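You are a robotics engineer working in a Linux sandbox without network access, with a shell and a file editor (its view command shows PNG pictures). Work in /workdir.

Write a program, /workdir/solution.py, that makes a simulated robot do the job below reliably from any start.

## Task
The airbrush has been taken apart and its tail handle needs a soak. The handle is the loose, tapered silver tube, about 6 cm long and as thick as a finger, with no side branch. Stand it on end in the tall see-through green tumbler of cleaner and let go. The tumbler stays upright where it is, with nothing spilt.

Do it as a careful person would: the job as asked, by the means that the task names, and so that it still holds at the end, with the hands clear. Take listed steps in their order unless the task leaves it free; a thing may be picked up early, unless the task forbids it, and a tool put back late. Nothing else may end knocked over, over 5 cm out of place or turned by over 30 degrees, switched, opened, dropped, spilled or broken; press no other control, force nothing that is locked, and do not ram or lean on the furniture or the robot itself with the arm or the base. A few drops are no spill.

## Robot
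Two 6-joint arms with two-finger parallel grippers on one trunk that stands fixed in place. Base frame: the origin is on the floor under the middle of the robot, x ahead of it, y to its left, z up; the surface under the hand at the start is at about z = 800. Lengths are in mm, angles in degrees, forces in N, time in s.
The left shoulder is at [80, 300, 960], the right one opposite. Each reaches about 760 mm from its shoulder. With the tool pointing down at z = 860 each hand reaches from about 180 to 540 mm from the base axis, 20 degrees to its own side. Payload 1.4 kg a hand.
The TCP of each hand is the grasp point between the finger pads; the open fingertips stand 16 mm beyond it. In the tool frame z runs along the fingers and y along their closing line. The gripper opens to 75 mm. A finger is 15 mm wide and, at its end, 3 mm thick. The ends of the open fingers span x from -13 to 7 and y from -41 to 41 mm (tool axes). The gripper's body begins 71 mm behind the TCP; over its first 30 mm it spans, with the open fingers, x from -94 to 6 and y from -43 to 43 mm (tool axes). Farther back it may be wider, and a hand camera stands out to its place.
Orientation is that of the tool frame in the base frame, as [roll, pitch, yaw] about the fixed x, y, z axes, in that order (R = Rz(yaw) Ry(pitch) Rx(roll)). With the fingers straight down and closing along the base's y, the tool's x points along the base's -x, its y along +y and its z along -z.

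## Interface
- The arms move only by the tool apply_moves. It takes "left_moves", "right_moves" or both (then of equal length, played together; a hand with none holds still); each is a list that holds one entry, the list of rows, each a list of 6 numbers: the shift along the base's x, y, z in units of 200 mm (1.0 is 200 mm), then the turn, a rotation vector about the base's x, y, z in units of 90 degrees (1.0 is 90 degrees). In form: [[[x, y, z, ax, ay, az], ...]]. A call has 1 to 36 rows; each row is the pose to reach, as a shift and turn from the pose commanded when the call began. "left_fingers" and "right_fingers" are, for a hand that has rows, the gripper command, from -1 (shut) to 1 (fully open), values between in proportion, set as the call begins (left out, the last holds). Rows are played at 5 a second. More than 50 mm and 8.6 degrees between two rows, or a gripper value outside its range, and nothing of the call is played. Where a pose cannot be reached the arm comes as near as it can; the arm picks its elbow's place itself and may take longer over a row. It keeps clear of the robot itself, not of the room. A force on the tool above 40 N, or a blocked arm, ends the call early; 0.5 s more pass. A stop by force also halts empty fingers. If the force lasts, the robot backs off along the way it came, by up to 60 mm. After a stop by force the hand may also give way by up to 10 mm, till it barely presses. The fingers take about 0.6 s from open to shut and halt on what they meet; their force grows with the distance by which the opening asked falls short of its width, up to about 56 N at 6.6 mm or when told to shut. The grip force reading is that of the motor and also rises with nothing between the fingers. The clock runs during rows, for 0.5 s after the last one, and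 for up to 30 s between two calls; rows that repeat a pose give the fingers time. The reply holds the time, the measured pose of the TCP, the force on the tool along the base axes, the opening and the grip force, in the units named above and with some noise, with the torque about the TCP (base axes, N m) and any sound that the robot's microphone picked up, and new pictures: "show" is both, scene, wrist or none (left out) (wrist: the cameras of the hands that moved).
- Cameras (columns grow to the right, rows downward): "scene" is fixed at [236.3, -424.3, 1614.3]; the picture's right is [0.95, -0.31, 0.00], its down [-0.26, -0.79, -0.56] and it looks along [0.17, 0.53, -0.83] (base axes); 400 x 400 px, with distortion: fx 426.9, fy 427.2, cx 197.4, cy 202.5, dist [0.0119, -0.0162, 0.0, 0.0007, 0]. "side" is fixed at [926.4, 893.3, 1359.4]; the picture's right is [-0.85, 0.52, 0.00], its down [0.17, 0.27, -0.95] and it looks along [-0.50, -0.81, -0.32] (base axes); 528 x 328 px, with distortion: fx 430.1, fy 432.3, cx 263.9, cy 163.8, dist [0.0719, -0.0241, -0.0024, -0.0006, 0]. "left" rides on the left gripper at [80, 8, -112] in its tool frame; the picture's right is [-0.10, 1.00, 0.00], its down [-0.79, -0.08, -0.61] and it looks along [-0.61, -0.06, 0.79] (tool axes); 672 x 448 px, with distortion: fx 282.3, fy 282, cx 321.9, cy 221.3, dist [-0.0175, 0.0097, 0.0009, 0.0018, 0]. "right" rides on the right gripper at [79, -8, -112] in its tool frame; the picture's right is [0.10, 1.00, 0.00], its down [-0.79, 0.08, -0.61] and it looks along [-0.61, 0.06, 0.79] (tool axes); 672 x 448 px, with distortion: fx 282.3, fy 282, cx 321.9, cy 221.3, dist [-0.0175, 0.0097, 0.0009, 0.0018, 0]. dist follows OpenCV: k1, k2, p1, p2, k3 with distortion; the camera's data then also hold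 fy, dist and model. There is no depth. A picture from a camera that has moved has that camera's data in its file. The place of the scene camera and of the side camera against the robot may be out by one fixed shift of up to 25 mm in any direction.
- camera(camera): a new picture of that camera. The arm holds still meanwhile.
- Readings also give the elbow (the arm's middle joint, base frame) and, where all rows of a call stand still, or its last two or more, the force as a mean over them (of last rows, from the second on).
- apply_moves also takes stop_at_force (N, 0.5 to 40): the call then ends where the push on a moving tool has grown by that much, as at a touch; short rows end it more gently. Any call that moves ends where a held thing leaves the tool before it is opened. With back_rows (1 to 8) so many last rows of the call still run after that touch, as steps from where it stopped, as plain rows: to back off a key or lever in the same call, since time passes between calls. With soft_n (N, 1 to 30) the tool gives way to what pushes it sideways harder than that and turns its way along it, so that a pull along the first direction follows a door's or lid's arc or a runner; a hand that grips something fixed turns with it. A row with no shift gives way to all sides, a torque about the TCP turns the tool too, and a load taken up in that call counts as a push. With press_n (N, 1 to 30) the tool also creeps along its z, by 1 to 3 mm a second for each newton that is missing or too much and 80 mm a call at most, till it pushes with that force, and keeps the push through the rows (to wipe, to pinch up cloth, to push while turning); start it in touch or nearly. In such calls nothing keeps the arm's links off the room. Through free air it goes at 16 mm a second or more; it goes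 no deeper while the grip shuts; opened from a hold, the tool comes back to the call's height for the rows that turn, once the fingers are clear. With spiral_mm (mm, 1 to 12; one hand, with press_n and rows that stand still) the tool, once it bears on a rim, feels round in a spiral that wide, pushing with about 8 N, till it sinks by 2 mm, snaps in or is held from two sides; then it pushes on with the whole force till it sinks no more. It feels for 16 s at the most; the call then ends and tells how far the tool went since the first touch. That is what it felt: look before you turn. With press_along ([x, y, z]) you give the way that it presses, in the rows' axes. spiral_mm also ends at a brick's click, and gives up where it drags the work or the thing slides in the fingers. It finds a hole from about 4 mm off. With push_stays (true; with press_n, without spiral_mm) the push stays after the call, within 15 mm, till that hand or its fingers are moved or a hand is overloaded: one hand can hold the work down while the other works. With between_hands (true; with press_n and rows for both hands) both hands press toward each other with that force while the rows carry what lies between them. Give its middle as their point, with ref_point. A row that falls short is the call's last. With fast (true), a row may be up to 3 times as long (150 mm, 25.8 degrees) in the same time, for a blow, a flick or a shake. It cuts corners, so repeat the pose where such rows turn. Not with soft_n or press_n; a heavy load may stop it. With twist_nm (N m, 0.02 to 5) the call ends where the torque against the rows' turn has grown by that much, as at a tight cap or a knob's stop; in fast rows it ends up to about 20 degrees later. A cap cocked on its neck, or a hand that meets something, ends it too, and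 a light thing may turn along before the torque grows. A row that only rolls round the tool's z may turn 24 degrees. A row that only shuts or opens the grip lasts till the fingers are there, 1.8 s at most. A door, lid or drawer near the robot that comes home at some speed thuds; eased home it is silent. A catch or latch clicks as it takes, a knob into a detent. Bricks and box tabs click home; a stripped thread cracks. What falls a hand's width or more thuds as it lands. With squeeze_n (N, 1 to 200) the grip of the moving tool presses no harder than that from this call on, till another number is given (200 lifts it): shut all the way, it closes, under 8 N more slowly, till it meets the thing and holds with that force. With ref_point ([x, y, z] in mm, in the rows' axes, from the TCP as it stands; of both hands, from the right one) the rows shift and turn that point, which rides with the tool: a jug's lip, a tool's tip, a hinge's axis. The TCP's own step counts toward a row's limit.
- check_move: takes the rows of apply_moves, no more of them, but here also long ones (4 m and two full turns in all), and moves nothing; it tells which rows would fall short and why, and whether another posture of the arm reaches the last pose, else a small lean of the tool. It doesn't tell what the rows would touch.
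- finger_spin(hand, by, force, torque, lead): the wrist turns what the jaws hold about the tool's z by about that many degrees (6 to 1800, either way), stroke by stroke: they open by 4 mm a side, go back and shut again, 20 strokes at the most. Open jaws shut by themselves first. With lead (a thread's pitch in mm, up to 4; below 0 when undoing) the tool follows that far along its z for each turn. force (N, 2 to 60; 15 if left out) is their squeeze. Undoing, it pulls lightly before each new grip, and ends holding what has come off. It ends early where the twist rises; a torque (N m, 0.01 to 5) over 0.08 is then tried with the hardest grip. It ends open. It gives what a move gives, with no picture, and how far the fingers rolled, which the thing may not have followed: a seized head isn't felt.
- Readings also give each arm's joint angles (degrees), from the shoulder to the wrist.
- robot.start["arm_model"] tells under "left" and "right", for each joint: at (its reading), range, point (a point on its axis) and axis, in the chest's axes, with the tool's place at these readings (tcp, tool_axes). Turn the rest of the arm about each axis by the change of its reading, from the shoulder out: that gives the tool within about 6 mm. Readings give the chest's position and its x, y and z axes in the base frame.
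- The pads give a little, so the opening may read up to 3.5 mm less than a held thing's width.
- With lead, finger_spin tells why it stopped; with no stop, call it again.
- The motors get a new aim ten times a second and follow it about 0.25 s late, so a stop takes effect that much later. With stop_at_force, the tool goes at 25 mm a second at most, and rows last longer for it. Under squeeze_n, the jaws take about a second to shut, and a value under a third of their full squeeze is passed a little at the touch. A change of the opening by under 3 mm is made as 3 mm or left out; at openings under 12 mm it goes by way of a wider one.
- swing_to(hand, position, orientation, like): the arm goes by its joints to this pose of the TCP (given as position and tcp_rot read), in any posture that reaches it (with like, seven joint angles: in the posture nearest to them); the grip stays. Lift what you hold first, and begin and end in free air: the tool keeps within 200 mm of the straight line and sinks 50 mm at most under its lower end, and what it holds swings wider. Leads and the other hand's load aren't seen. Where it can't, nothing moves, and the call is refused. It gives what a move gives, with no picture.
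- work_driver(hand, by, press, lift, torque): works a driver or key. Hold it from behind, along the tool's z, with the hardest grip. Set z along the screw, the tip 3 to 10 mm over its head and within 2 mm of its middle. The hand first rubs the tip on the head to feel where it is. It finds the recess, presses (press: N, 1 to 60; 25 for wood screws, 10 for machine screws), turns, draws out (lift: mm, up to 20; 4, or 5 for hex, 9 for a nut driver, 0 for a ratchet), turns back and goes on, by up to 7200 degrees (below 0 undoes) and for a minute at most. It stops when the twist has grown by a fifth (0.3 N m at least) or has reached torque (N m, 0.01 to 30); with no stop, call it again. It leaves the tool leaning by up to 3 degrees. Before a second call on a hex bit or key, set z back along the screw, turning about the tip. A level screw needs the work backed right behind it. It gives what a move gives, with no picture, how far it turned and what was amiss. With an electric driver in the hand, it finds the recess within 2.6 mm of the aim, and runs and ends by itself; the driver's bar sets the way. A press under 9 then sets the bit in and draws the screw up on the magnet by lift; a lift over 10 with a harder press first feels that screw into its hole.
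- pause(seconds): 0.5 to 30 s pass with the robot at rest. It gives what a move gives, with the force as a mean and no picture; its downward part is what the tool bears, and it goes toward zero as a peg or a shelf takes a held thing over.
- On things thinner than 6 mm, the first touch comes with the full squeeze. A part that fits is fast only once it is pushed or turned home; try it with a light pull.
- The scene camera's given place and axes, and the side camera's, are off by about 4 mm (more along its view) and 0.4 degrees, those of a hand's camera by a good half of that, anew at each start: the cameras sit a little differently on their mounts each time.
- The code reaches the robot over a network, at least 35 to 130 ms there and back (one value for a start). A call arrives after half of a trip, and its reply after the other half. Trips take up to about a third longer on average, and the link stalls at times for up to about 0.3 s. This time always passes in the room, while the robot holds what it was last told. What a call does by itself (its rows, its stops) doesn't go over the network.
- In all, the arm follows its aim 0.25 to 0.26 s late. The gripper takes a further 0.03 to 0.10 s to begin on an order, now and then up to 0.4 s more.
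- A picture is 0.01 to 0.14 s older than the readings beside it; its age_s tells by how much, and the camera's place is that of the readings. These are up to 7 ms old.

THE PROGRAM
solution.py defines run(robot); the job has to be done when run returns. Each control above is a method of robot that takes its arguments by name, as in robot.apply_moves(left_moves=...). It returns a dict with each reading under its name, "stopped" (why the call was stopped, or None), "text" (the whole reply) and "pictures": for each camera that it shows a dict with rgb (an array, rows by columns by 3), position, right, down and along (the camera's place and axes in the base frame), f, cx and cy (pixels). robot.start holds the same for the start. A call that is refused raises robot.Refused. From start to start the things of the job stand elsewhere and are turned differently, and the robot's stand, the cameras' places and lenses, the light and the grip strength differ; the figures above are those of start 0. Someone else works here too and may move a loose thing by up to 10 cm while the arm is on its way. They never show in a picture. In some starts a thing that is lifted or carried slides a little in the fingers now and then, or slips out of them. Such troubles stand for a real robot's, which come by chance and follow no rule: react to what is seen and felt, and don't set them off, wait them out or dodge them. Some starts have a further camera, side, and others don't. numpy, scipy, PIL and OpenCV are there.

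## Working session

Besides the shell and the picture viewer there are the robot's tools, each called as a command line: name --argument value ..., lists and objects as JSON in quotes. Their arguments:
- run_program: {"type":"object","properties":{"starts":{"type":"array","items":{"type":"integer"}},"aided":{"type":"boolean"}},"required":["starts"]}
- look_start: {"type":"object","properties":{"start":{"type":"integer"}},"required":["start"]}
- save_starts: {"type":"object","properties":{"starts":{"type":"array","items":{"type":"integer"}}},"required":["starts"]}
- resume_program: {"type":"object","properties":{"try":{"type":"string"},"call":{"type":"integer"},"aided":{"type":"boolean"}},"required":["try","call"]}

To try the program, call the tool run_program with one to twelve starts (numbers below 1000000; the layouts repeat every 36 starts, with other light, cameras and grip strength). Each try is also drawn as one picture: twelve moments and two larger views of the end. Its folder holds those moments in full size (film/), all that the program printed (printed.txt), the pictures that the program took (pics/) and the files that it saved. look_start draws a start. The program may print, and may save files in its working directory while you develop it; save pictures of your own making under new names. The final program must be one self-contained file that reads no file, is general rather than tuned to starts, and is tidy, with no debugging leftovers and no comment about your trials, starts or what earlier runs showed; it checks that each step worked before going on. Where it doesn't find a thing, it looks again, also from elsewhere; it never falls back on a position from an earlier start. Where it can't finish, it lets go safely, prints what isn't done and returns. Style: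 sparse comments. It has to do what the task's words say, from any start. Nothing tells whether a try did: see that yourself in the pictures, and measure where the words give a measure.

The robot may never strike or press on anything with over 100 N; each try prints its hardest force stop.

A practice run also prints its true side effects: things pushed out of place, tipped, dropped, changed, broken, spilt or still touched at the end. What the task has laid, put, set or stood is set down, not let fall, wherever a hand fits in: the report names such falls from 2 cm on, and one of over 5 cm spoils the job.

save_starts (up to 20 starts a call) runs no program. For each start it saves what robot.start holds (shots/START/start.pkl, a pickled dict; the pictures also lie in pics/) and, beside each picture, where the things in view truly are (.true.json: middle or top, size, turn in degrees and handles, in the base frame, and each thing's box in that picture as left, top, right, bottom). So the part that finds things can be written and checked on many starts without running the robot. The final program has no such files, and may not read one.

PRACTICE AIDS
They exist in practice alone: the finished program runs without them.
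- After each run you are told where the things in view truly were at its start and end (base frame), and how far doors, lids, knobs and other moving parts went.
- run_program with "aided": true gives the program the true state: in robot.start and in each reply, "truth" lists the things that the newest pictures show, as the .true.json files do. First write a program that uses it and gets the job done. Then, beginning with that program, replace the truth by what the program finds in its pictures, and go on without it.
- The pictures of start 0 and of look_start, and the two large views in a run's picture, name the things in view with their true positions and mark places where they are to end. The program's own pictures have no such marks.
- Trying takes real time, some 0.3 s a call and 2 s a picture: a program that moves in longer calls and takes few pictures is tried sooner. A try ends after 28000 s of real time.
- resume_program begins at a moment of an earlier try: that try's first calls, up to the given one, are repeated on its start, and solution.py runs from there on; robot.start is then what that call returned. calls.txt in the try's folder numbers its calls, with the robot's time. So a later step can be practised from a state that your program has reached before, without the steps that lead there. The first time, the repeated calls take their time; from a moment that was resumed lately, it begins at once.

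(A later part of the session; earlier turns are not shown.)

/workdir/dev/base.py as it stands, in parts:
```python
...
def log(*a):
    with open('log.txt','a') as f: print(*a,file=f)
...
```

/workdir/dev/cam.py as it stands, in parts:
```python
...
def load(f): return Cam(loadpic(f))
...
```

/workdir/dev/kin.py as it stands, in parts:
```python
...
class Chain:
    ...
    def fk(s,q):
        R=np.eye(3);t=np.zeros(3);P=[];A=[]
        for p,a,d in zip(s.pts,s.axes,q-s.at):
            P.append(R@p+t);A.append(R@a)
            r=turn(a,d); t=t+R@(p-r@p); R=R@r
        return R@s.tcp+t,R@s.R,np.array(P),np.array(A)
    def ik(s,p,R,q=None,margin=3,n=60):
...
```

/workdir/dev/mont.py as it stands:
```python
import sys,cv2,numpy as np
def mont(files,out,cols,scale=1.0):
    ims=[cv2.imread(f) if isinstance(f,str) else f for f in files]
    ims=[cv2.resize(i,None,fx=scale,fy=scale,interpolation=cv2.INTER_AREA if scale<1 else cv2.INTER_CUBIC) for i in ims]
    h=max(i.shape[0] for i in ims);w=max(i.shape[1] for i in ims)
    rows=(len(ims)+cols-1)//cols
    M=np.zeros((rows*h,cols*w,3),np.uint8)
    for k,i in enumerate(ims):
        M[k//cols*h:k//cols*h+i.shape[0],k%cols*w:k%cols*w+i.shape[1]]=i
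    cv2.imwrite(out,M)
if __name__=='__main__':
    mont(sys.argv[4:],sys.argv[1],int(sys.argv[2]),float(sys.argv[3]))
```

View /workdir/view/a.png

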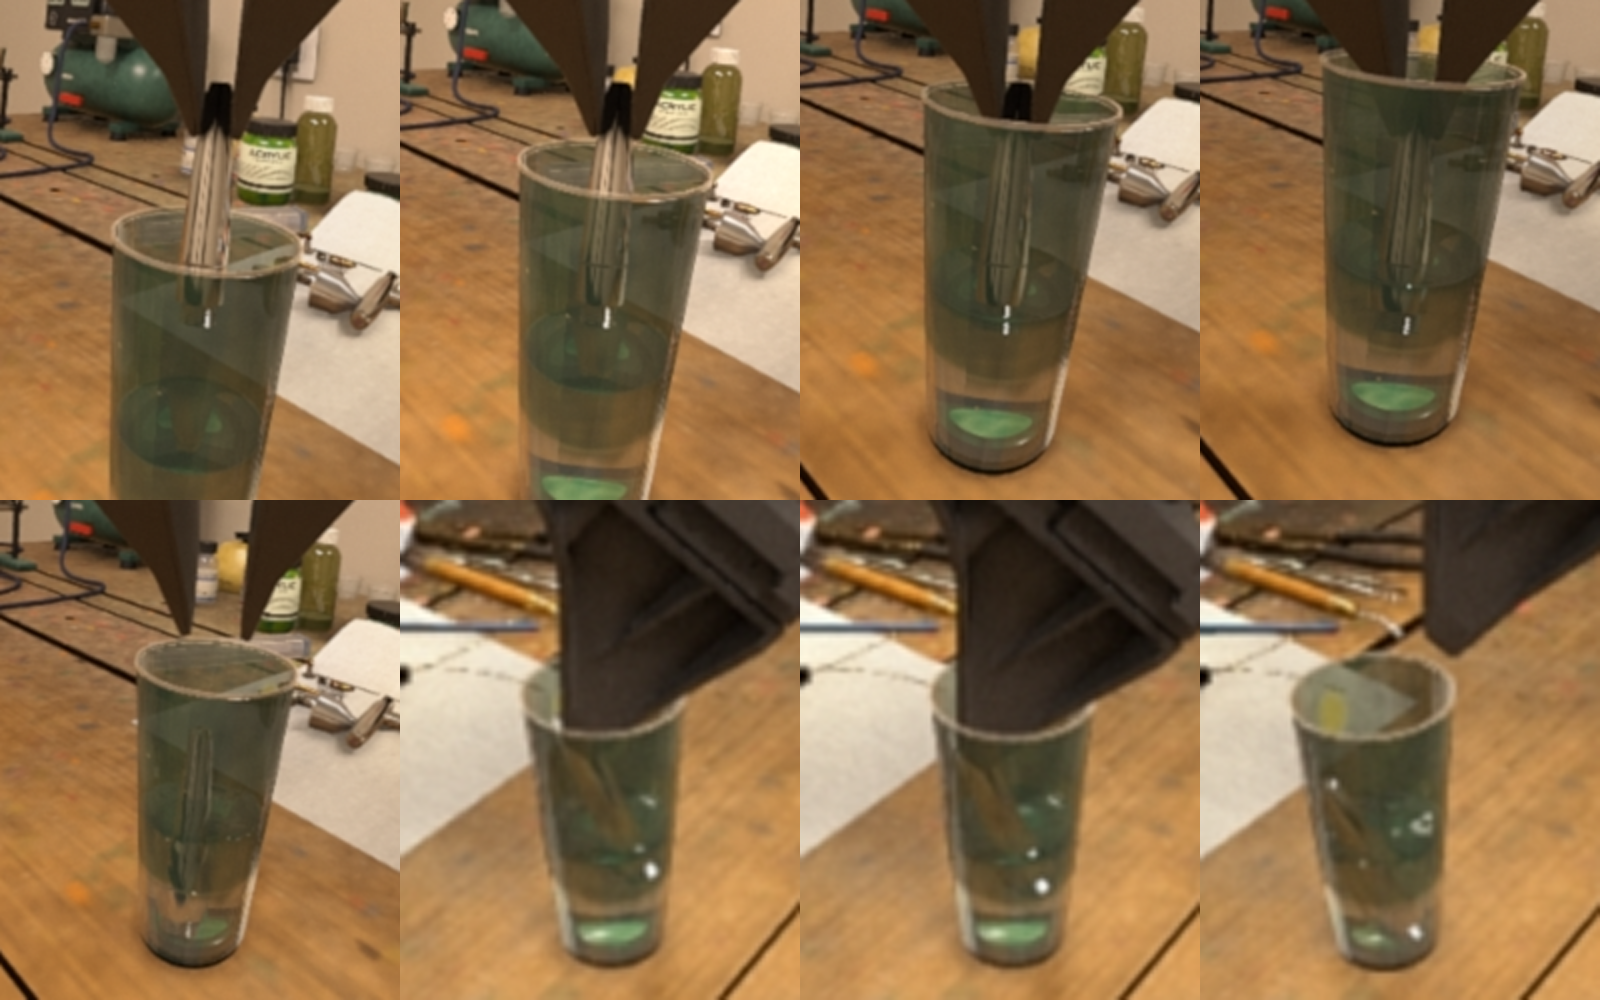

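```bash
cd /workdir; mkdir -p src; cat > src/a_geom.py <<'E'
"""Stand the airbrush's tail handle on end in the green tumbler.

The handle is pinched at its thin end by a tilted hand, turned upright and lowered as far as
the fingers fit. Fine moves are steered by the hand's own camera. Units: mm and degrees.
"""
import math
from dataclasses import dataclass

import cv2
import numpy as np
from scipy import ndimage
from scipy.optimize import least_squares
from scipy.spatial.transform import Rotation

UP = np.array([0.0, 0.0, 1.0])
BENCH = 800.0

HANDLE_LENGTH = 62.0
HANDLE_PROFILE = ([0, 3, 10, 20, 30, 45, 57, 57.5, 62], [1.8, 2.7, 3.8, 4.8, 5.3, 5.8, 5.8, 4.5, 4.5])
HANDLE_AXIS_HEIGHT = 5.0
TUMBLER_HEIGHT = 92.0
TUMBLER_FOOT = 17.5
TUMBLER_RIM = 24.5


def unit(v):
    return np.asarray(v, float) / np.linalg.norm(v)


def level(heading):
    return np.array([math.cos(math.radians(heading)), math.sin(math.radians(heading)), 0.0])


def heading_of(v):
    return math.degrees(math.atan2(v[1], v[0]))


def wrap(angle):
    return (angle + 180) % 360 - 180


def rotation(vector):
    return Rotation.from_rotvec(vector, degrees=True).as_matrix()


def turn_between(a, b):
    return Rotation.from_matrix(b @ a.T).as_rotvec(degrees=True)


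def attitude(heading, tilt):
    """Tool axes with the camera side toward heading and the fingers leaning that way by tilt."""
    c, s = math.cos(math.radians(tilt)), math.sin(math.radians(tilt))
    h = level(heading)
    return np.column_stack([c * h + s * UP, level(heading - 90), s * h - c * UP])


class Linkage:
    """The arm as a turning plane with three hinges in it, then the wrist's yaw and roll."""

    def __init__(self, start, side):
        model = start["arm_model"][side]
        used = [i for i, axis in enumerate(model["axis"]) if any(axis)]
        chest, axes = np.array(start["chest position"]), np.array(start["chest axes"])
        point = np.array(model["point"])[used] @ axes + chest
        axis = np.array(model["axis"])[used] @ axes
        tcp = np.array(model["tcp"]) @ axes + chest
        tool = (np.array(model["tool_axes"]) @ axes).T
        wrist = point[5] + axis[5] * ((point[4] - point[5]) @ axis[5])
        self.origin = np.array([*point[0, :2], point[1, 2]])
        self.offset = np.linalg.norm(point[1] - self.origin)
        self.links = np.linalg.norm(np.diff([*point[1:4], wrist], axis=0), axis=1)
        self.wrist = tool.T @ (wrist - tcp)
        angles = self.angles(tcp, tool)
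        hinge = level(angles[0] + 90)
        own = [UP, hinge, hinge, hinge, np.cross(hinge, tool[:, 2]), tool[:, 2]]
        sense = np.sign(np.sum(axis * own, axis=1))
        room = np.array(model["range"])[used] - np.array(model["at"])[used, None]
        self.low, self.high = np.sort(angles[:, None] + sense[:, None] * room).T
        self.low[2] += 12

    def angles(self, position, axes):
        """Joint angles for a pose, or None if it is too far away."""
        x, y, z = position + axes @ self.wrist - self.origin
        base = math.atan2(y, x)
        out = axes[0] * math.cos(base) + axes[1] * math.sin(base)
        across = axes[1] * math.cos(base) - axes[0] * math.sin(base)
        pitch = math.atan2(out[2], axes[2, 2]) % math.tau
        a, b, c = self.links
        r, z = math.hypot(x, y) - self.offset - c * math.sin(pitch), z - c * math.cos(pitch)
        bend = (r * r + z * z - a * a - b * b) / (2 * a * b)
        if abs(bend) > 1:
            return None
        elbow = math.acos(bend)
        shoulder = math.atan2(r, z) - math.atan2(b * math.sin(elbow), a + b * bend)
        yaw = -math.asin(max(-1.0, min(1.0, across[2])))
        return np.degrees([base, shoulder, elbow, pitch - shoulder - elbow, yaw,
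                           math.atan2(across[0], across[1])])

    def pose(self, angles):
        out = level(angles[0])
        pitches = np.radians(np.cumsum(angles[1:4]))
        wrist = (self.origin + out * (self.offset + self.links @ np.sin(pitches))
                 + UP * (self.links @ np.cos(pitches)))
        axes = (attitude(angles[0] + 180, math.degrees(pitches[2]) - 180)
                @ rotation([angles[4], 0, 0]) @ rotation([0, 0, angles[5]]))
        return wrist - axes @ self.wrist, axes

    def reaches(self, position, axes, margin=3.0):
        angles = self.angles(position, axes)
        return angles is not None and np.minimum(angles - self.low, self.high - angles).min() >= margin
E
cat > dev/reach2.py <<'E'
import pickle,sys
sys.path[:0]=['dev','src']
from kin import Chain
from a_geom import *
np.set_printoptions(precision=1,suppress=True,linewidth=200)
d=pickle.load(open('shots/0/start.pkl','rb'))
K={s:Linkage(d,s) for s in('left','right')}
for s in K:
    k=K[s]; print(k.low,k.high,k.links,k.wrist,k.offset,k.origin)
    p=np.array([500,0,830.]);R=attitude(100 if s=='right' else -100,29); q=k.angles(p,R); print(q,Chain(d,s).ik(p,R)[0],k.pose(q)[0],turn_between(k.pose(q)[1],R))
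def rng(k,p,t):
    ok=[h for h in range(0,360,5) if all(k.reaches(p-level(h)*28*(t>0)+[0,0,z],attitude(h,t)) for z in(0,30))]
    out=[];
    for h in ok:
        if out and h-out[-1][1]==5: out[-1][1]=h
        else: out.append([h,h])
    return out
for x in(380,430,480,530,580,630,680):
    for y in(-200,-100,0,100):
        p=np.array([x,y,818.]); print(x,y,'R',rng(K['right'],p,29),'R0',rng(K['right'],p,0),'R-25',rng(K['right'],p,-25),'L',rng(K['left'],p,29))
E
python3 dev/reach2.py
```

```text
[-173.   -88.     0.2  -74.2  -88.  -118. ] [148.  118.  161.2 101.8  88.  118. ] [264.  252.2  74. ] [ -44.     0.  -166.4] 20.000249998437518 [ 60.  300.  960.1]
[ -21.6   58.5   47.7   67.4   28.4 -103.2] [ 21.6  58.5  61.5  53.7  61.7 103.2] [500.   0. 830.] [-0. -0.  0.]
[-148.   -88.     0.2  -74.2  -88.  -118. ] [173.  118.  161.2 101.8  88.  118. ] [264.  252.2  74. ] [ -44.     0.  -166.3] 20.000249998437518 [  60.  -300.   960.1]
[ 21.6  58.5  47.6  67.5 -28.3 103.2] [ 21.6  58.5  61.4  53.7  61.7 103.2] [500.   0. 830.] [ 0. -0. -0.]
380 -200 R [[65, 150], [245, 330]] R0 [[80, 315]] R-25 [[90, 305]] L [[0, 0], [245, 245]]
380 -100 R [[80, 150], [275, 345]] R0 [[95, 330]] R-25 [[105, 320]] L [[5, 30], [225, 255]]
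380 0 R [[95, 145], [305, 350]] R0 [[105, 340]] R-25 [[115, 330]] L [[10, 55], [215, 265]]
380 100 R [[105, 135], [330, 355]] R0 [[115, 145], [320, 350]] R-25 [[145, 320]] L [[15, 85], [210, 280]]
430 -200 R [[65, 130], [260, 325]] R0 [[75, 315]] R-25 [[90, 300]] L []
430 -100 R [[80, 130], [285, 335]] R0 [[90, 325]] R-25 [[100, 315]] L [[10, 25], [240, 255]]
430 0 R [[95, 130], [310, 345]] R0 [[100, 195], [245, 335]] R-25 [[115, 325]] L [[15, 50], [230, 265]]
430 100 R [[105, 120], [335, 350]] R0 [] R-25 [[165, 290]] L [[25, 75], [230, 280]]
480 -200 R [[65, 115], [270, 320]] R0 [[75, 310]] R-25 [[85, 300]] L []
480 -100 R [[80, 120], [290, 330]] R0 [[90, 325]] R-25 [[100, 310]] L [[15, 20], [255, 260]]
480 0 R [[90, 115], [315, 340]] R0 [[100, 120], [310, 330]] R-25 [[130, 300]] L [[20, 45], [245, 270]]
480 100 R [[100, 105], [340, 345]] R0 [] R-25 [[210, 235]] L [[30, 70], [240, 280]]
530 -200 R [[65, 100], [285, 320]] R0 [[75, 155], [230, 310]] R-25 [[90, 295]] L []
530 -100 R [[80, 105], [300, 330]] R0 [[85, 115], [290, 320]] R-25 [[115, 290]] L []
530 0 R [[90, 100], [325, 335]] R0 [] R-25 [[165, 260]] L [[25, 35], [260, 270]]
530 100 R [] R0 [] R-25 [] L [[30, 60], [255, 280]]
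580 -200 R [[65, 90], [295, 315]] R0 [[75, 80], [300, 310]] R-25 [[115, 265]] L []
580 -100 R [[75, 90], [310, 325]] R0 [] R-25 [[150, 250]] L []
580 0 R [[85, 85], [335, 335]] R0 [] R-25 [] L [[25, 25], [275, 275]]
580 100 R [] R0 [] R-25 [] L [[35, 50], [270, 285]]
630 -200 R [[65, 75], [305, 315]] R0 [] R-25 [[175, 205]] L []
630 -100 R [[75, 75]] R0 [] R-25 [] L []
630 0 R [] R0 [] R-25 [] L []
630 100 R [] R0 [] R-25 [] L [[285, 285]]
680 -200 R [] R0 [] R-25 [] L []
680 -100 R [] R0 [] R-25 [] L []
680 0 R [] R0 [] R-25 [] L []
680 100 R [] R0 [] R-25 [] L []
```

```bash
cd /workdir; cat > dev/lag.py <<'E'
import pickle,sys,re
sys.path[:0]=['dev','src']
from a_geom import *
np.set_printoptions(precision=2,suppress=True,linewidth=200,floatmode='fixed',sign=' ')
d=pickle.load(open('shots/0/start.pkl','rb'))
k=Linkage(d,'right')
from kin import Chain
C=Chain(d,'right')
for f in('runs/002_start0/printed.txt','runs/003_start0/log.txt','runs/004_start0/log.txt'):
  prev=None;n=0
  for l in open(f):
    if not l.startswith('right t'): continue
    v=[np.array(x.split(),float) for x in re.findall(r'\[([^\]]*)\]',l)]
    cp,e,w,F,q=v; R=C.fk(q)[1]; cR=rotation(-w)@R
    a=k.angles(cp+e,R); b=k.angles(cp,cR); n+=1
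    if prev is not None and b is not None and (('002' in f and (n<8 or 26<n<39 or n>42)) or ('003' in f and (n<17 or n>22)) or ('004' in f and n<11)): print(a-prev,b-a)
    prev=a
  print()
E
python3 dev/lag.py
```

```text
[ 19.39  13.27 -23.86   9.39  -0.40  19.79] [ 0.26  0.89 -0.93  0.48  0.05  0.46]
[ 3.28 13.79 -8.53 -4.85 -0.10  3.38] [ 0.22  0.58 -0.17 -0.46  0.13  0.32]
[-10.73   3.86  -6.62  10.75 -11.90  32.87] [-0.29 -0.31  0.44  0.10 -0.53  0.35]
[ -7.42 -16.42  39.29 -33.17 -22.40  39.58] [-0.25 -1.06  0.77 -0.65 -0.53  0.34]
[-0.00  1.84  2.89 -6.33  0.00 -0.00] [-0.25  0.62  0.60 -0.59 -0.55  0.22]
[-0.01  0.11 -0.04  0.04 -0.00 -0.01] [-0.25  0.70  0.29 -0.46 -0.54  0.22]
[-0.01 -0.02 -0.08  0.31 -0.00 -0.01] [-0.22 -0.65  0.28 -0.03 -0.47 -0.24]
[ 0.01 -0.05  0.08  0.16  0.00  0.11] [-0.25 -0.88  0.23 -0.01 -0.55 -0.15]
[ 0.03 -0.13  0.00  0.40  0.00 -0.07] [-0.27 -0.96  0.06 -0.04 -0.53 -0.18]
[-0.05 -0.29  0.11  0.15  0.00  0.06] [-0.22 -1.00  0.04 -0.11 -0.52 -0.11]
[ 0.00  0.08 -0.37  0.65 -0.00 -0.12] [-0.22 -1.11 -0.08  0.02 -0.51 -0.12]
[ 0.02 -0.45  0.22  0.01  0.00  0.02] [-0.24 -0.99 -0.21  0.04 -0.51 -0.14]
[ 0.01 -0.32  0.14  0.11  0.00  0.13] [-0.24 -0.94 -0.39  0.17 -0.51 -0.14]
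[-0.02 -0.15 -0.38  0.54 -0.00 -0.02] [-0.22 -1.00 -0.16 -0.02 -0.51 -0.12]
[ 0.00  0.03  0.02 -0.05  0.00  0.00] [-0.22 -0.82 -0.03 -0.33 -0.51 -0.12]
[-0.00  0.01 -0.04  0.03 -0.00 -0.00] [-0.22 -0.62  0.16 -0.71 -0.51 -0.12]
[-0.01 -0.02  0.05 -0.23 -0.00 -0.01] [-0.22 -0.39  0.25 -0.85 -0.53 -0.11]
[-0.02  0.05 -0.07 -0.37 -0.00 -0.02] [-0.18 -0.24  0.45 -0.80 -0.46 -0.07]
[  6.48   6.13 -38.02  43.55  21.50 -39.91] [ 0.23  1.11 -2.23  1.35  0.59 -0.08]
[ 19.68 -28.03  40.30 -39.45  16.42 -44.92] [ 0.17 -0.82  0.54 -0.39  0.21 -0.22]
[  8.14  12.76 -17.53 -20.84  -3.56 -10.78] [ 0.13  0.72 -0.51 -0.61 -0.61 -0.35]
[  0.20  -0.07  19.50 -19.63   0.00   0.00] [ 0.06 -0.22  0.43 -0.41 -0.52 -0.39]
[-1.63 -8.39  0.92 27.97 -1.07 -2.11] [-0.25 -0.90 -0.15  0.42 -0.12 -0.22]

[  9.20  29.06 -41.16  19.50 -12.20  53.70] [ 0.09  0.58 -0.11  0.14 -0.44  0.13]
[ -2.80 -11.67  43.35 -42.47 -16.80  43.50] [-0.21 -0.97  0.43 -0.40 -0.20  0.45]
[-0.05 -0.08 -0.12  0.88  0.00  0.16] [-0.30 -1.05 -0.68  0.30 -0.14  0.24]
[-0.21  0.01 -1.87  1.36 -0.00 -0.01] [-0.21 -0.90 -0.35  0.16 -0.18  0.12]
[ 0.01 -0.17  0.23 -0.27  0.00  0.02] [-0.11 -0.94  0.41 -0.40 -0.20  0.22]
[ 0.07 -0.02  0.62 -0.48 -0.00 -0.04] [-0.09 -1.09  0.77 -0.78 -0.18  0.36]
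[-0.05 -0.02  0.48 -0.64 -0.00 -0.06] [-0.01 -0.76  0.46 -0.58 -0.10  0.34]
[ 0.00  0.03  0.14 -0.47 -0.00  0.00] [ 0.04 -0.48  0.54 -0.67 -0.13  0.39]
[ 0.08  0.01  0.57 -0.93 -0.10  0.19] [-0.02 -0.29  0.45 -0.45 -0.17  0.34]
[-0.05 -0.06  0.53 -0.65 -0.00 -0.05] [-0.01 -0.07  0.42 -0.54 -0.18  0.35]
[ 0.16  0.11 -0.05 -0.34 -0.00 -0.05] [-0.15  0.22  0.49 -0.46 -0.13  0.30]
[-0.25  0.02  0.53 -0.67  0.00  0.06] [-0.03  0.35  0.49 -0.45 -0.14  0.21]
[ 0.04 -0.07  0.77 -0.76 -0.00 -0.07] [ 0.01  0.60  0.19 -0.43 -0.14  0.26]
[ 0.10  0.40 -0.13 -0.17  0.00  0.00] [-0.02  0.59  0.40 -0.81 -0.12  0.44]
[-0.08  0.64 -0.12 -0.43  0.00  0.03] [ 0.02  0.46  0.37 -0.63 -0.12  0.38]
[-0.04  0.02  0.24  0.30 -0.40 -0.13] [ 0.21  0.89  0.68 -1.37  1.59  0.36]
[-0.05 -2.82 -0.98  4.93  0.90  0.04] [ 0.24 -0.87 -0.52  0.37  0.61  0.35]
[ 16.63   2.19 -27.99  28.42  29.20 -43.68] [ 0.34  0.36 -0.90  0.57  0.32 -0.16]
[ 14.53 -30.65  67.31 -95.57  -0.61 -53.56] [ 0.24 -0.69  0.56 -1.04 -0.35 -0.52]
[ -0.04  -6.41 -12.67  24.18  -0.45  -0.57] [ 0.28 -0.54 -0.53 -0.15  0.10  0.01]
[  2.05  24.32 -34.37   8.65   1.26   0.77] [ 0.19  0.63 -0.43  0.10  0.26  0.32]
[ 0.13  0.56 -0.01 -0.15  0.13  0.02] [ 0.27  0.48 -0.26 -0.42  0.42  0.40]
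[ 0.06  0.13 -0.51  0.17  0.07  0.08] [ 0.27  0.52 -0.47  0.03  0.43  0.38]

[ 0.11  1.82  0.53 -0.25  0.31  0.20] [ 0.13  0.50 -0.02 -0.19 -0.04  0.11]
[ 0.08  1.64 -1.93  2.19  0.16  0.05] [ 0.03  0.63 -0.86  0.53 -0.14  0.22]
[-0.21  2.02 -3.26  3.25 -0.11 -0.01] [ 0.20  0.82 -0.84  0.45  0.01  0.14]
[ 0.15  2.23 -1.97  1.83  0.04  0.03] [ 0.16  0.78 -1.03  0.62 -0.01  0.24]
[ 0.03  2.12 -3.10  2.98 -0.05 -0.15] [ 0.09  0.73 -0.47 -0.02  0.00  0.27]
[ 0.06  1.25 -1.15  0.90  0.14  0.04] [-0.04  0.82 -0.68  0.17 -0.21  0.15]
[-0.09  0.42 -0.05 -0.07  0.01  0.01] [-0.02  0.63  0.17 -0.85 -0.17  0.14]
[ 0.11  0.34  0.10 -0.84 -0.06  0.04] [-0.20  0.73  0.46 -0.67 -0.36  0.07]
[-0.11 -0.04  1.79 -1.95 -0.01 -0.11] [-0.18  0.56  0.61 -0.58 -0.29  0.03]
```

```bash
cd /workdir; cat > dev/x4.py <<'E'

import pickle
np.set_printoptions(precision=2,suppress=True,linewidth=200)
def log(*a):
    with open('log.txt','a') as f: print(*a,file=f)
class Arm:
    def __init__(self, robot, side):
        self.robot, self.side = robot, side
        self.linkage = Linkage(robot.start, side)
        self.read(robot.start)
        self.command = self.position, self.axes
        self.lead = np.outer([-1, 1], [0.2, 0.6, 0.4, 0.3, 0.3, 0.25])
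        self.shots=[]
    def read(self, reply):
        self.position = np.array(reply[f"{self.side}_position"], float)
        self.axes = Rotation.from_euler("xyz", reply[f"{self.side}_tcp_rot"], degrees=True).as_matrix()
        self.opening = reply[f"{self.side}_grip_width"]
        self.angles = self.linkage.angles(self.position, self.axes)
    def play(self, poses, opening=None, **options):
        if opening is not None:
            options[f"{self.side}_fingers"] = opening / 37.5 - 1
        for first in range(0, len(poses), 36):
            part = poses[first:first + 36]
            position, axes = self.command
            rows = [np.r_[(p - position) / 200, turn_between(axes, a) / 90].tolist() for p, a in part]
            reply = self.robot.apply_moves(**{f"{self.side}_moves": [rows]}, **options)
            self.read(reply)
            self.command = part[-1]
            if reply['stopped']: log('STOP',reply['stopped'])
    def move(self, position, axes, opening=None):
        goal=self.linkage.angles(position,axes); begin=self.angles
        share=np.clip((goal-begin)/.2+.5,0,1); w=np.array([1-share,share])
        lead=(w*self.lead).sum(0)
        c0=self.linkage.angles(*self.command)
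        n=int(max(1,np.abs(goal-begin).max()/4.5,np.linalg.norm(position-self.position)/25,np.linalg.norm(turn_between(axes,self.axes))/5))
        self.play([self.linkage.pose(c0+(goal+lead-c0)*t) for t in [*np.arange(1,n+1)/n,1]],opening)
        self.lead+=.7*(w>.99)*np.clip(goal-self.angles,-.5,.5)
        log(self.side,position,'err',self.position-position,'dq',goal-begin,'e',goal-self.angles)
    def look(self,tag):
        r=self.robot.camera(camera=self.side)
        self.shots.append(dict(tag=tag,side=self.side,pic=r['pictures'][self.side],position=self.position,axes=self.axes,opening=self.opening,truth=r['truth']))
        upd(r)
        log(tag,[(t['name'],t['centre'],t['yaw'],t['tilt']) for t in r.get('truth',[]) if t['name'] in('airbrush handle','rinse tumbler')])
T={}
def upd(r):
    for t in r['truth']: T[t['name']]=t
def run(robot):
    upd(robot.start)
    L,A=Arm(robot,'left'),Arm(robot,'right')
    for a,s in((L,1),(A,-1)):
        a.move(a.position+[0,0,90],attitude(180,-5),22)
        a.move(np.array([410,s*140,1000.]),attitude(180,-8)); a.look('survey')
    L.move(np.array([330,400,1000.]),attitude(200,-8))
    h=np.array(T['airbrush handle']['centre']); R=attitude(90,29)
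    p=h-[0,20,0]-R@[5,0,14]
    q=A.linkage.angles(p+[0,0,45],R); q[1]-=12
    A.move(*A.linkage.pose(q))
    A.move(p+[0,0,45],R); A.look('above')
    A.move(p+[0,0,20],R); A.move(p+[2,0,14],R); A.move(p+[0,2,14],R);A.move(p+[0,0,14],R);A.move(p+[0,0,14],R); A.look('near')
    A.move(p+[0,0,45],R);A.move(*A.linkage.pose(q),8)
    t=np.array(T['rinse tumbler']['centre']); t[2]=0
    a=A
    if np.hypot(t[0]-60,t[1]+300)>640:
        A.move(np.array([330,-400,1000.]),attitude(160,-8)); a=L
    az=heading_of(t-a.linkage.origin); u=level(az)
    a.move(t-70*u+[0,0,965],attitude(az+180,-42),8); a.look('standoff')
    t=np.array(T['rinse tumbler']['centre']); t[2]=0
    for z,x,tl in((965,-4,-55),(950,-3,-53),(935,-2,-51),(925,-1,-49)):
        if a.linkage.reaches(t+x*u+[0,0,z],attitude(az+180,tl)):
            a.move(t+x*u+[0,0,z],attitude(az+180,tl))
            if z in(965,925): a.look('z%d'%z)
    log(A.lead)
    pickle.dump(L.shots+A.shots,open('shots.pkl','wb'))
E
cat src/a_geom.py dev/x4.py > solution.py
```

```text
(no output)
```

run_program --starts '[1,2,3,7,9,10]' --aided true

```text
start 1: the program ran to its end; ended at 36 s after 26 calls; force stops 0; side effects: none; picture: runs/005_start1/film.png
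truly, at the start (base frame, mm): airbrush handle middle [530.0, -56.0, 805.0], turned 0.0 degrees; rinse tumbler middle [480.0, 172.0, 846.0], turned 164.0 degrees; air valve middle [736.0, 219.0, 806.0], turned 51.0 degrees; spring guide middle [756.0, 203.0, 805.0], turned 9.0 degrees; top drawer middle [518.0, -400.0, 537.0], slid to 0.0 (shut 0.0, open 315.0); airbrush body middle [756.0, 153.0, 808.0], turned 101.0 degrees; needle case middle [784.0, 295.0, 808.0], turned 69.0 degrees; needle guide middle [779.0, 211.0, 803.0], turned -174.0 degrees; blank toy head middle [730.0, -535.0, 914.0], turned -90.0 degrees; blank vinyl toy middle [730.0, -535.0, 855.0], turned -90.0 degrees; turntable plate middle [730.0, -535.0, 819.0], turned to 0.0 degrees (shut 0.0, open 360.0); needle spring middle [792.0, 203.0, 803.0], turned 8.0 degrees; painting turntable middle [730.0, -535.0, 807.0], turned -90.0 degrees; airbrush trigger middle [808.0, 232.0, 807.0], turned -90.0 degrees; nozzle head middle [803.0, 203.0, 804.0], turned -169.0 degrees; small plastic cup middle [767.0, 98.0, 816.0], turned -90.0 degrees
truly, at the end (base frame, mm): airbrush handle middle [530.0, -56.0, 805.0], turned 0.0 degrees; rinse tumbler middle [480.0, 172.0, 846.0], turned 164.0 degrees; air valve middle [736.0, 219.0, 806.0], turned 51.0 degrees; airbrush body middle [756.0, 153.0, 808.0], turned 101.0 degrees; spring guide middle [756.0, 203.0, 805.0], turned 9.0 degrees; chuck nut middle [764.0, 225.0, 804.0], turned 179.0 degrees; big cleaning brush middle [739.0, 20.0, 804.0], turned -4.0 degrees; small plastic cup middle [767.0, 98.0, 816.0], turned -90.0 degrees; needle guide middle [779.0, 211.0, 803.0], turned -174.0 degrees; small cleaning brush middle [724.0, 33.0,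 803.0], turned -51.0 degrees; paper towel middle [775.0, 119.0, 803.0], its own corners [[650.0, 256.0, 800.0], [647.0, 2.0, 800.0], [899.0, -27.0, 800.0], [894.0, 240.0, 833.0]], 100% lying open; needle spring middle [792.0, 203.0, 803.0], turned 8.0 degrees; needle case middle [784.0, 295.0, 808.0], turned 69.0 degrees; nozzle head middle [803.0, 203.0, 804.0], turned -169.0 degrees; needle cap middle [804.0, 218.0, 803.0], turned -90.0 degrees; airbrush trigger middle [808.0, 232.0, 807.0], turned -90.0 degrees
truly, parts that move: top drawer slides from 0 (shut) to 315 (open) mm: 0 at the start, 0 to 0 on the way, 0 at the end; turntable plate turns from 0 (shut) to 360 (open) degrees: 0 at the start, 0 to 0 on the way, 0 at the end; pliers handle turns from 0 (shut) to 28 (open) degrees: -0 at the start, -0 to -0 on the way, -0 at the end

start 2: the program ran to its end; ended at 34 s after 26 calls; force stops 0; side effects: none; picture: runs/005_start2/film.png
truly, at the start (base frame, mm): airbrush handle middle [580.0, -106.0, 805.0], turned 0.0 degrees; rinse tumbler middle [446.0, 0.0, 846.0], turned -85.0 degrees; top drawer middle [568.0, -450.0, 537.0], slid to 0.0 (shut 0.0, open 315.0); air valve middle [786.0, 169.0, 806.0], turned 51.0 degrees; spring guide middle [806.0, 153.0, 805.0], turned 9.0 degrees; needle case middle [834.0, 245.0, 808.0], turned 69.0 degrees
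truly, at the end (base frame, mm): airbrush handle middle [580.0, -106.0, 805.0], turned 0.0 degrees; rinse tumbler middle [446.0, 0.0, 846.0], turned -85.0 degrees; big cleaning brush middle [789.0, -30.0, 804.0], turned -4.0 degrees; small cleaning brush middle [774.0, -17.0, 803.0], turned -51.0 degrees; small plastic cup middle [817.0, 48.0, 816.0], turned -90.0 degrees; airbrush body middle [806.0, 103.0, 808.0], turned 101.0 degrees; air valve middle [786.0, 169.0, 806.0], turned 51.0 degrees; paper towel middle [825.0, 69.0, 803.0], its own corners [[700.0, 206.0, 800.0], [697.0, -48.0, 800.0], [949.0, -77.0, 800.0], [944.0, 190.0, 833.0]], 100% lying open; wooden clay tool middle [824.0, -99.0, 805.0], turned -94.0 degrees; spring guide middle [806.0, 153.0, 805.0], turned 9.0 degrees; steel pick middle [831.0, -117.0, 803.0], turned -85.0 degrees; sculpting spatula middle [839.0, -127.0, 802.0], turned -84.0 degrees; blue paintbrush middle [839.0, -36.0, 803.0], turned -58.0 degrees; needle guide middle [829.0, 161.0, 803.0], turned -174.0 degrees
truly, parts that move: top drawer slides from 0 (shut) to 315 (open) mm: 0 at the start, 0 to 0 on the way, 0 at the end; pliers handle turns from 0 (shut) to 28 (open) degrees: -0 at the start, -0 to -0 on the way, -0 at the end

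start 3: the program ran to its end; ended at 32 s after 26 calls; force stops 0; side effects: none; picture: runs/005_start3/film.png
truly, at the start (base frame, mm): airbrush handle middle [530.0, -106.0, 805.0], turned 0.0 degrees; rinse tumbler middle [588.0, -54.0, 846.0], turned -89.0 degrees; air valve middle [736.0, 169.0, 806.0], turned 51.0 degrees; spring guide middle [756.0, 153.0, 805.0], turned 9.0 degrees; needle case middle [784.0, 245.0, 808.0], turned 69.0 degrees; top drawer middle [518.0, -450.0, 537.0], slid to 0.0 (shut 0.0, open 315.0); airbrush body middle [756.0, 103.0, 808.0], turned 101.0 degrees; needle guide middle [779.0, 161.0, 803.0], turned -174.0 degrees; sculpting spatula middle [789.0, -127.0, 802.0], turned -84.0 degrees; airbrush trigger middle [808.0, 182.0, 807.0], turned -90.0 degrees; wooden clay tool middle [774.0, -99.0, 805.0], turned -94.0 degrees; nozzle head middle [803.0, 153.0, 804.0], turned -169.0 degrees; steel pick middle [781.0, -117.0, 803.0], turned -85.0 degrees; blank toy head middle [730.0, -585.0, 914.0], turned -90.0 degrees; blank vinyl toy middle [730.0, -585.0, 855.0], turned -90.0 degrees; pliers handle middle [804.0, -148.0, 806.0], turned to -0.0 degrees (shut 0.0, open 28.0)
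truly, at the end (base frame, mm): airbrush handle middle [530.0, -106.0, 805.0], turned 0.0 degrees; rinse tumbler middle [588.0, -54.0, 846.0], turned -89.0 degrees; big cleaning brush middle [739.0, -30.0, 804.0], turned -4.0 degrees; small cleaning brush middle [724.0, -17.0, 803.0], turned -51.0 degrees; wooden clay tool middle [774.0, -99.0, 805.0], turned -94.0 degrees; small plastic cup middle [767.0, 48.0, 816.0], turned -90.0 degrees; steel pick middle [781.0, -117.0, 803.0], turned -85.0 degrees; sculpting spatula middle [789.0, -127.0, 802.0], turned -84.0 degrees; blue paintbrush middle [789.0, -36.0, 803.0], turned -58.0 degrees; paper towel middle [775.0, 69.0, 803.0], its own corners [[650.0, 206.0, 800.0], [647.0, -48.0, 800.0], [899.0, -77.0, 800.0], [894.0, 190.0, 833.0]], 100% lying open; airbrush body middle [756.0, 103.0, 808.0], turned 101.0 degrees; pliers handle middle [804.0, -148.0, 806.0], turned to -0.0 degrees (shut 0.0, open 28.0); pliers middle [797.0, -163.0, 805.0], turned -73.0 degrees; makeup sponge middle [838.0, -54.0, 806.0]; paper scrap middle [842.0, -86.0, 801.0], its own corners [[831.0, -73.0, 800.0], [831.0, -96.0, 801.0], [855.0, -98.0, 801.0], [849.0, -82.0, 800.0]], 100% lying open; spring guide middle [756.0, 153.0, 805.0], turned 9.0 degrees
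truly, parts that move: top drawer slides from 0 (shut) to 315 (open) mm: 0 at the start, 0 to 0 on the way, 0 at the end; pliers handle turns from 0 (shut) to 28 (open) degrees: -0 at the start, -0 to -0 on the way, -0 at the end; turntable plate turns from 0 (shut) to 360 (open) degrees: 0 at the start, 0 to 0 on the way, 0 at the end

start 7: the program ran to its end; ended at 36 s after 27 calls; force stops 0; side effects: none; picture: runs/005_start7/film.png
truly, at the start (base frame, mm): airbrush handle middle [530.0, -106.0, 805.0], turned 0.0 degrees; rinse tumbler middle [551.0, 131.0, 846.0], turned 70.0 degrees; air valve middle [736.0, 169.0, 806.0], turned 51.0 degrees; top drawer middle [518.0, -450.0, 537.0], slid to 0.0 (shut 0.0, open 315.0); chuck nut middle [764.0, 175.0, 804.0], turned 179.0 degrees; spring guide middle [756.0, 153.0, 805.0], turned 9.0 degrees; needle case middle [784.0, 245.0, 808.0], turned 69.0 degrees; airbrush body middle [756.0, 103.0, 808.0], turned 101.0 degrees; needle guide middle [779.0, 161.0, 803.0], turned -174.0 degrees; needle spring middle [792.0, 153.0, 803.0], turned 8.0 degrees; sculpting spatula middle [789.0, -127.0, 802.0], turned -84.0 degrees; wooden clay tool middle [774.0, -99.0, 805.0], turned -94.0 degrees; steel pick middle [781.0, -117.0, 803.0], turned -85.0 degrees; airbrush trigger middle [808.0, 182.0, 807.0], turned -90.0 degrees; blank toy head middle [730.0, -585.0, 914.0], turned -90.0 degrees; blank vinyl toy middle [730.0, -585.0, 855.0], turned -90.0 degrees
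truly, at the end (base frame, mm): airbrush handle middle [530.0, -106.0, 805.0], turned 0.0 degrees; rinse tumbler middle [551.0, 131.0, 846.0], turned 70.0 degrees; air valve middle [736.0, 169.0, 806.0], turned 51.0 degrees; airbrush body middle [756.0, 103.0, 808.0], turned 101.0 degrees; spring guide middle [756.0, 153.0, 805.0], turned 9.0 degrees; chuck nut middle [764.0, 175.0, 804.0], turned 179.0 degrees; small plastic cup middle [767.0, 48.0, 816.0], turned -90.0 degrees; big cleaning brush middle [739.0, -30.0, 804.0], turned -4.0 degrees; needle guide middle [779.0, 161.0, 803.0], turned -174.0 degrees; paper towel middle [775.0, 69.0, 803.0], its own corners [[650.0, 206.0, 800.0], [647.0, -48.0, 800.0], [899.0, -77.0, 800.0], [894.0, 190.0, 833.0]], 100% lying open; small cleaning brush middle [724.0, -17.0, 803.0], turned -51.0 degrees; needle spring middle [792.0, 153.0, 803.0], turned 8.0 degrees; nozzle head middle [803.0, 153.0, 804.0], turned -169.0 degrees; needle cap middle [804.0, 168.0, 803.0], turned -90.0 degrees; needle case middle [784.0, 245.0, 808.0], turned 69.0 degrees; airbrush trigger middle [808.0, 182.0, 807.0], turned -90.0 degrees
truly, parts that move: top drawer slides from 0 (shut) to 315 (open) mm: 0 at the start, 0 to 0 on the way, 0 at the end; pliers handle turns from 0 (shut) to 28 (open) degrees: -0 at the start, -0 to -0 on the way, -0 at the end; turntable plate turns from 0 (shut) to 360 (open) degrees: 0 at the start, 0 to 0 on the way, 0 at the end

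start 9: the program ran to its end; ended at 36 s after 27 calls; force stops 0; side effects: none; picture: runs/005_start9/film.png
truly, at the start (base frame, mm): airbrush handle middle [530.0, -56.0, 805.0], turned 0.0 degrees; rinse tumbler middle [605.0, 170.0, 846.0], turned -152.0 degrees; air valve middle [736.0, 219.0, 806.0], turned 51.0 degrees; top drawer middle [518.0, -400.0, 537.0], slid to 0.0 (shut 0.0, open 315.0); spring guide middle [756.0, 203.0, 805.0], turned 9.0 degrees; chuck nut middle [764.0, 225.0, 804.0], turned 179.0 degrees; needle case middle [784.0, 295.0, 808.0], turned 69.0 degrees; airbrush body middle [756.0, 153.0, 808.0], turned 101.0 degrees; needle guide middle [779.0, 211.0, 803.0], turned -174.0 degrees; blank toy head middle [730.0, -535.0, 914.0], turned -90.0 degrees; blank vinyl toy middle [730.0, -535.0, 855.0], turned -90.0 degrees; turntable plate middle [730.0, -535.0, 819.0], turned to 0.0 degrees (shut 0.0, open 360.0); painting turntable middle [730.0, -535.0, 807.0], turned -90.0 degrees; needle spring middle [792.0, 203.0, 803.0], turned 8.0 degrees; airbrush trigger middle [808.0, 232.0, 807.0], turned -90.0 degrees; nozzle head middle [803.0, 203.0, 804.0], turned -169.0 degrees
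truly, at the end (base frame, mm): airbrush handle middle [530.0, -56.0, 805.0], turned 0.0 degrees; rinse tumbler middle [605.0, 170.0, 846.0], turned -152.0 degrees; air valve middle [736.0, 219.0, 806.0], turned 51.0 degrees; airbrush body middle [756.0, 153.0, 808.0], turned 101.0 degrees; spring guide middle [756.0, 203.0, 805.0], turned 9.0 degrees; chuck nut middle [764.0, 225.0, 804.0], turned 179.0 degrees; small plastic cup middle [767.0, 98.0, 816.0], turned -90.0 degrees; needle guide middle [779.0, 211.0, 803.0], turned -174.0 degrees; paper towel middle [775.0, 119.0, 803.0], its own corners [[650.0, 256.0, 800.0], [647.0, 2.0, 800.0], [899.0, -27.0, 800.0], [894.0, 240.0, 833.0]], 100% lying open; big cleaning brush middle [739.0, 20.0, 804.0], turned -4.0 degrees; needle spring middle [792.0, 203.0, 803.0], turned 8.0 degrees; small cleaning brush middle [724.0, 33.0, 803.0], turned -51.0 degrees; nozzle head middle [803.0, 203.0, 804.0], turned -169.0 degrees; needle cap middle [804.0, 218.0, 803.0], turned -90.0 degrees; airbrush trigger middle [808.0, 232.0, 807.0], turned -90.0 degrees; needle case middle [784.0, 295.0, 808.0], turned 69.0 degrees
truly, parts that move: top drawer slides from 0 (shut) to 315 (open) mm: 0 at the start, 0 to 0 on the way, 0 at the end; turntable plate turns from 0 (shut) to 360 (open) degrees: 0 at the start, 0 to 0 on the way, 0 at the end; pliers handle turns from 0 (shut) to 28 (open) degrees: -0 at the start, -0 to -0 on the way, -0 at the end

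start 10: the program ran to its end; ended at 34 s after 26 calls; force stops 0; side effects: none; picture: runs/005_start10/film.png
truly, at the start (base frame, mm): airbrush handle middle [530.0, -6.0, 805.0], turned 0.0 degrees; rinse tumbler middle [415.0, 221.0, 846.0], turned 40.0 degrees; air valve middle [736.0, 269.0, 806.0], turned 51.0 degrees; top drawer middle [518.0, -350.0, 537.0], slid to 0.0 (shut 0.0, open 315.0); airbrush body middle [756.0, 203.0, 808.0], turned 101.0 degrees; blank toy head middle [730.0, -485.0, 914.0], turned -90.0 degrees; blank vinyl toy middle [730.0, -485.0, 855.0], turned -90.0 degrees; turntable plate middle [730.0, -485.0, 819.0], turned to 0.0 degrees (shut 0.0, open 360.0); painting turntable middle [730.0, -485.0, 807.0], turned -90.0 degrees; needle guide middle [779.0, 261.0, 803.0], turned -174.0 degrees; needle case middle [784.0, 345.0, 808.0], turned 69.0 degrees; big cleaning brush middle [739.0, 70.0, 804.0], turned -4.0 degrees; small plastic cup middle [767.0, 148.0, 816.0], turned -90.0 degrees; needle spring middle [792.0, 253.0, 803.0], turned 8.0 degrees; paper towel middle [775.0, 169.0, 803.0], its own corners [[650.0, 306.0, 800.0], [647.0, 52.0, 800.0], [899.0, 23.0, 800.0], [894.0, 290.0, 833.0]], 100% lying open; small cleaning brush middle [724.0, 83.0, 803.0], turned -51.0 degrees
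truly, at the end (base frame, mm): airbrush handle middle [530.0, -6.0, 805.0], turned 0.0 degrees; rinse tumbler middle [415.0, 221.0, 846.0], turned 40.0 degrees; air valve middle [736.0, 269.0, 806.0], turned 51.0 degrees; airbrush body middle [756.0, 203.0, 808.0], turned 101.0 degrees; big cleaning brush middle [739.0, 70.0, 804.0], turned -4.0 degrees; spring guide middle [756.0, 253.0, 805.0], turned 9.0 degrees; small cleaning brush middle [724.0, 83.0, 803.0], turned -51.0 degrees; small plastic cup middle [767.0, 148.0, 816.0], turned -90.0 degrees; chuck nut middle [764.0, 275.0, 804.0], turned 179.0 degrees; paper towel middle [775.0, 169.0, 803.0], its own corners [[650.0, 306.0, 800.0], [647.0, 52.0, 800.0], [899.0, 23.0, 800.0], [894.0, 290.0, 833.0]], 100% lying open; needle guide middle [779.0, 261.0, 803.0], turned -174.0 degrees; nozzle head middle [803.0, 253.0, 804.0], turned -169.0 degrees; needle case middle [784.0, 345.0, 808.0], turned 69.0 degrees; needle cap middle [804.0, 268.0, 803.0], turned -90.0 degrees; airbrush trigger middle [808.0, 282.0, 807.0], turned -90.0 degrees; airbrush needle middle [820.0, 219.0, 801.0], turned 4.0 degrees
truly, parts that move: top drawer slides from 0 (shut) to 315 (open) mm: 0 at the start, 0 to 0 on the way, 0 at the end; turntable plate turns from 0 (shut) to 360 (open) degrees: 0 at the start, 0 to 0 on the way, 0 at the end; pliers handle turns from 0 (shut) to 28 (open) degrees: -0 at the start, -0 to -0 on the way, -0 at the end
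```

```bash
cd /workdir; ls runs; for D in $(ls -d runs/*|tail -6|head -2); do cut -c1-170 $D/log.txt | sed 's/airbrush //; s/rinse //; s/ dq.*//; s/  */ /g'; done
```

```text
002_start0
003_start0
004_start0
005_start1
005_start10
005_start2
005_start3
005_start7
005_start9
left [397.4 299.7 975. ] err [-0.1 -1. 0.4]
left [ 410. 140. 1000.] err [-0.2 -0.6 -1.7]
survey [('handle', [530.0, -56.0, 805.0], 0.0, 93), ('tumbler', [480.0, 172.0, 846.0], 164.0, 0)]
right [ 396.2 -300.7 973.9] err [-1.2 -0.3 -1.3]
right [ 410. -140. 1000.] err [0.9 0.5 2.3]
survey [('handle', [530.0, -56.0, 805.0], 0.0, 93), ('tumbler', [480.0, 172.0, 846.0], 164.0, 0)]
left [ 330. 400. 1000.] err [ 0.4 -0.9 2.5]
right [540.08 -85.15 962.36] err [0.92 0.05 1.84]
right [530. -87.16 859.82] err [-1.1 -0.14 -4.22]
above [('handle', [530.0, -56.0, 805.0], 0.0, 93), ('tumbler', [480.0, 172.0, 846.0], 164.0, 0)]
right [530. -87.16 834.82] err [1.3 0.56 1.58]
right [532. -87.16 828.82] err [1.8 0.36 2.48]
right [530. -85.16 828.82] err [-2.6 0.36 -3.42]
right [530. -87.16 828.82] err [-1.3 -0.24 -3.12]
right [530. -87.16 828.82] err [-0.5 0.66 -1.02]
near [('handle', [530.0, -56.0, 805.0], 0.0, 93), ('tumbler', [480.0, 172.0, 846.0], 164.0, 0)]
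right [530. -87.16 859.82] err [ 0.7 -0.84 -3.22]
right [540.08 -85.15 962.36] err [-1.58 0.75 1.04]
right [433.46 119.71 965. ] err [-1.76 -2.51 3.4 ]
standoff [('handle', [530.0, -56.0, 805.0], 0.0, 93), ('tumbler', [480.0, 172.0, 846.0], 164.0, 0)]
right [477.34 169.01 965. ] err [-1.14 -2.61 3.9 ]
z965 [('handle', [530.0, -56.0, 805.0], 0.0, 93), ('tumbler', [480.0, 172.0, 846.0], 164.0, 0)]
right [478.01 169.76 950. ] err [-0.61 -1.16 -0.1 ]
right [478.67 170.51 935. ] err [ 0.53 -0.31 -1.1 ]
right [479.34 171.25 925. ] err [ 0.16 0.35 -0.3 ]
z925 [('handle', [530.0, -56.0, 805.0], 0.0, 93), ('tumbler', [480.0, 172.0, 846.0], 164.0, 0)]
[[-0.25 -0.23 -1.49 0.04 -0.11 -0.28]
 [ 0.19 1.22 -0.06 0.87 0.36 0.17]]
left [398.2 297.6 975.7] err [-0.4 0.9 -0.4]
left [ 410. 140. 1000.] err [ 1.7 0.3 -0.5]
survey [('handle', [530.0, -6.0, 805.0], 0.0, 93), ('tumbler', [415.0, 221.0, 846.0], 40.0, 0)]
right [ 399.1 -297.4 974.4] err [0.3 0.2 1.2]
right [ 410. -140. 1000.] err [-1.2 1.4 0.8]
survey [('handle', [530.0, -6.0, 805.0], 0.0, 93), ('tumbler', [415.0, 221.0, 846.0], 40.0, 0)]
left [ 330. 400. 1000.] err [-0.9 0.4 0.2]
right [539.36 -34.3 967.26] err [-1.36 -0.9 -0.66]
right [530. -37.16 859.82] err [1.5 0.66 2.08]
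above [('handle', [530.0, -6.0, 805.0], 0.0, 93), ('tumbler', [415.0, 221.0, 846.0], 40.0, 0)]
right [530. -37.16 834.82] err [1.8 0.36 3.68]
right [532. -37.16 828.82] err [-3.4 -0.44 -4.32]
right [530. -35.16 828.82] err [-0.8 -0.14 -3.92]
right [530. -37.16 828.82] err [-1.5 -0.54 -2.82]
right [530. -37.16 828.82] err [-0.8 0.26 0.08]
near [('handle', [530.0, -6.0, 805.0], 0.0, 93), ('tumbler', [415.0, 221.0, 846.0], 40.0, 0)]
right [530. -37.16 859.82] err [ 0.7 -0.44 -1.62]
right [539.36 -34.3 967.26] err [ 0.04 -0.2 3.54]
right [375.59 163.15 965. ] err [ 1.21 -1.25 1.4 ]
standoff [('handle', [530.0, -6.0, 805.0], 0.0, 93), ('tumbler', [415.0, 221.0, 846.0], 40.0, 0)]
right [412.75 217.69 965. ] err [-0.35 -4.09 -6.3 ]
z965 [('handle', [530.0, -6.0, 805.0], 0.0, 93), ('tumbler', [415.0, 221.0, 846.0], 40.0, 0)]
right [413.31 218.52 950. ] err [-1.21 -0.62 -0.5 ]
right [413.87 219.35 935. ] err [ 0.73 0.45 -3. ]
right [414.44 220.17 925. ] err [-0.24 1.03 0.9 ]
z925 [('handle', [530.0, -6.0, 805.0], 0.0, 93), ('tumbler', [415.0, 221.0, 846.0], 40.0, 0)]
[[-0.25 -0.66 -1.09 -0.31 -0.2 -0.25]
 [ 0.27 1.1 -0.14 0.81 0.14 0.17]]
```

```bash
cd /workdir; python3 - <<'E'
import pickle,sys,cv2
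sys.path.insert(0,'dev')
from mont import mont
S={s:pickle.load(open(f'runs/005_start{s}/shots.pkl','rb')) for s in(1,2,3,7,9,10)}
g=lambda s,tag,side=None:[x['pic']['rgb'][...,::-1] for x in S[s] if x['tag']==tag and side in(None,x['side'])][0]
mont([g(1,'survey','right'),g(2,'survey','right'),g(9,'survey','left'),g(3,'above'),g(2,'near'),g(10,'near'),g(3,'standoff'),g(9,'standoff'),g(10,'standoff')],'view/a.png',3,.75)
E
```

```text
(no output)
```

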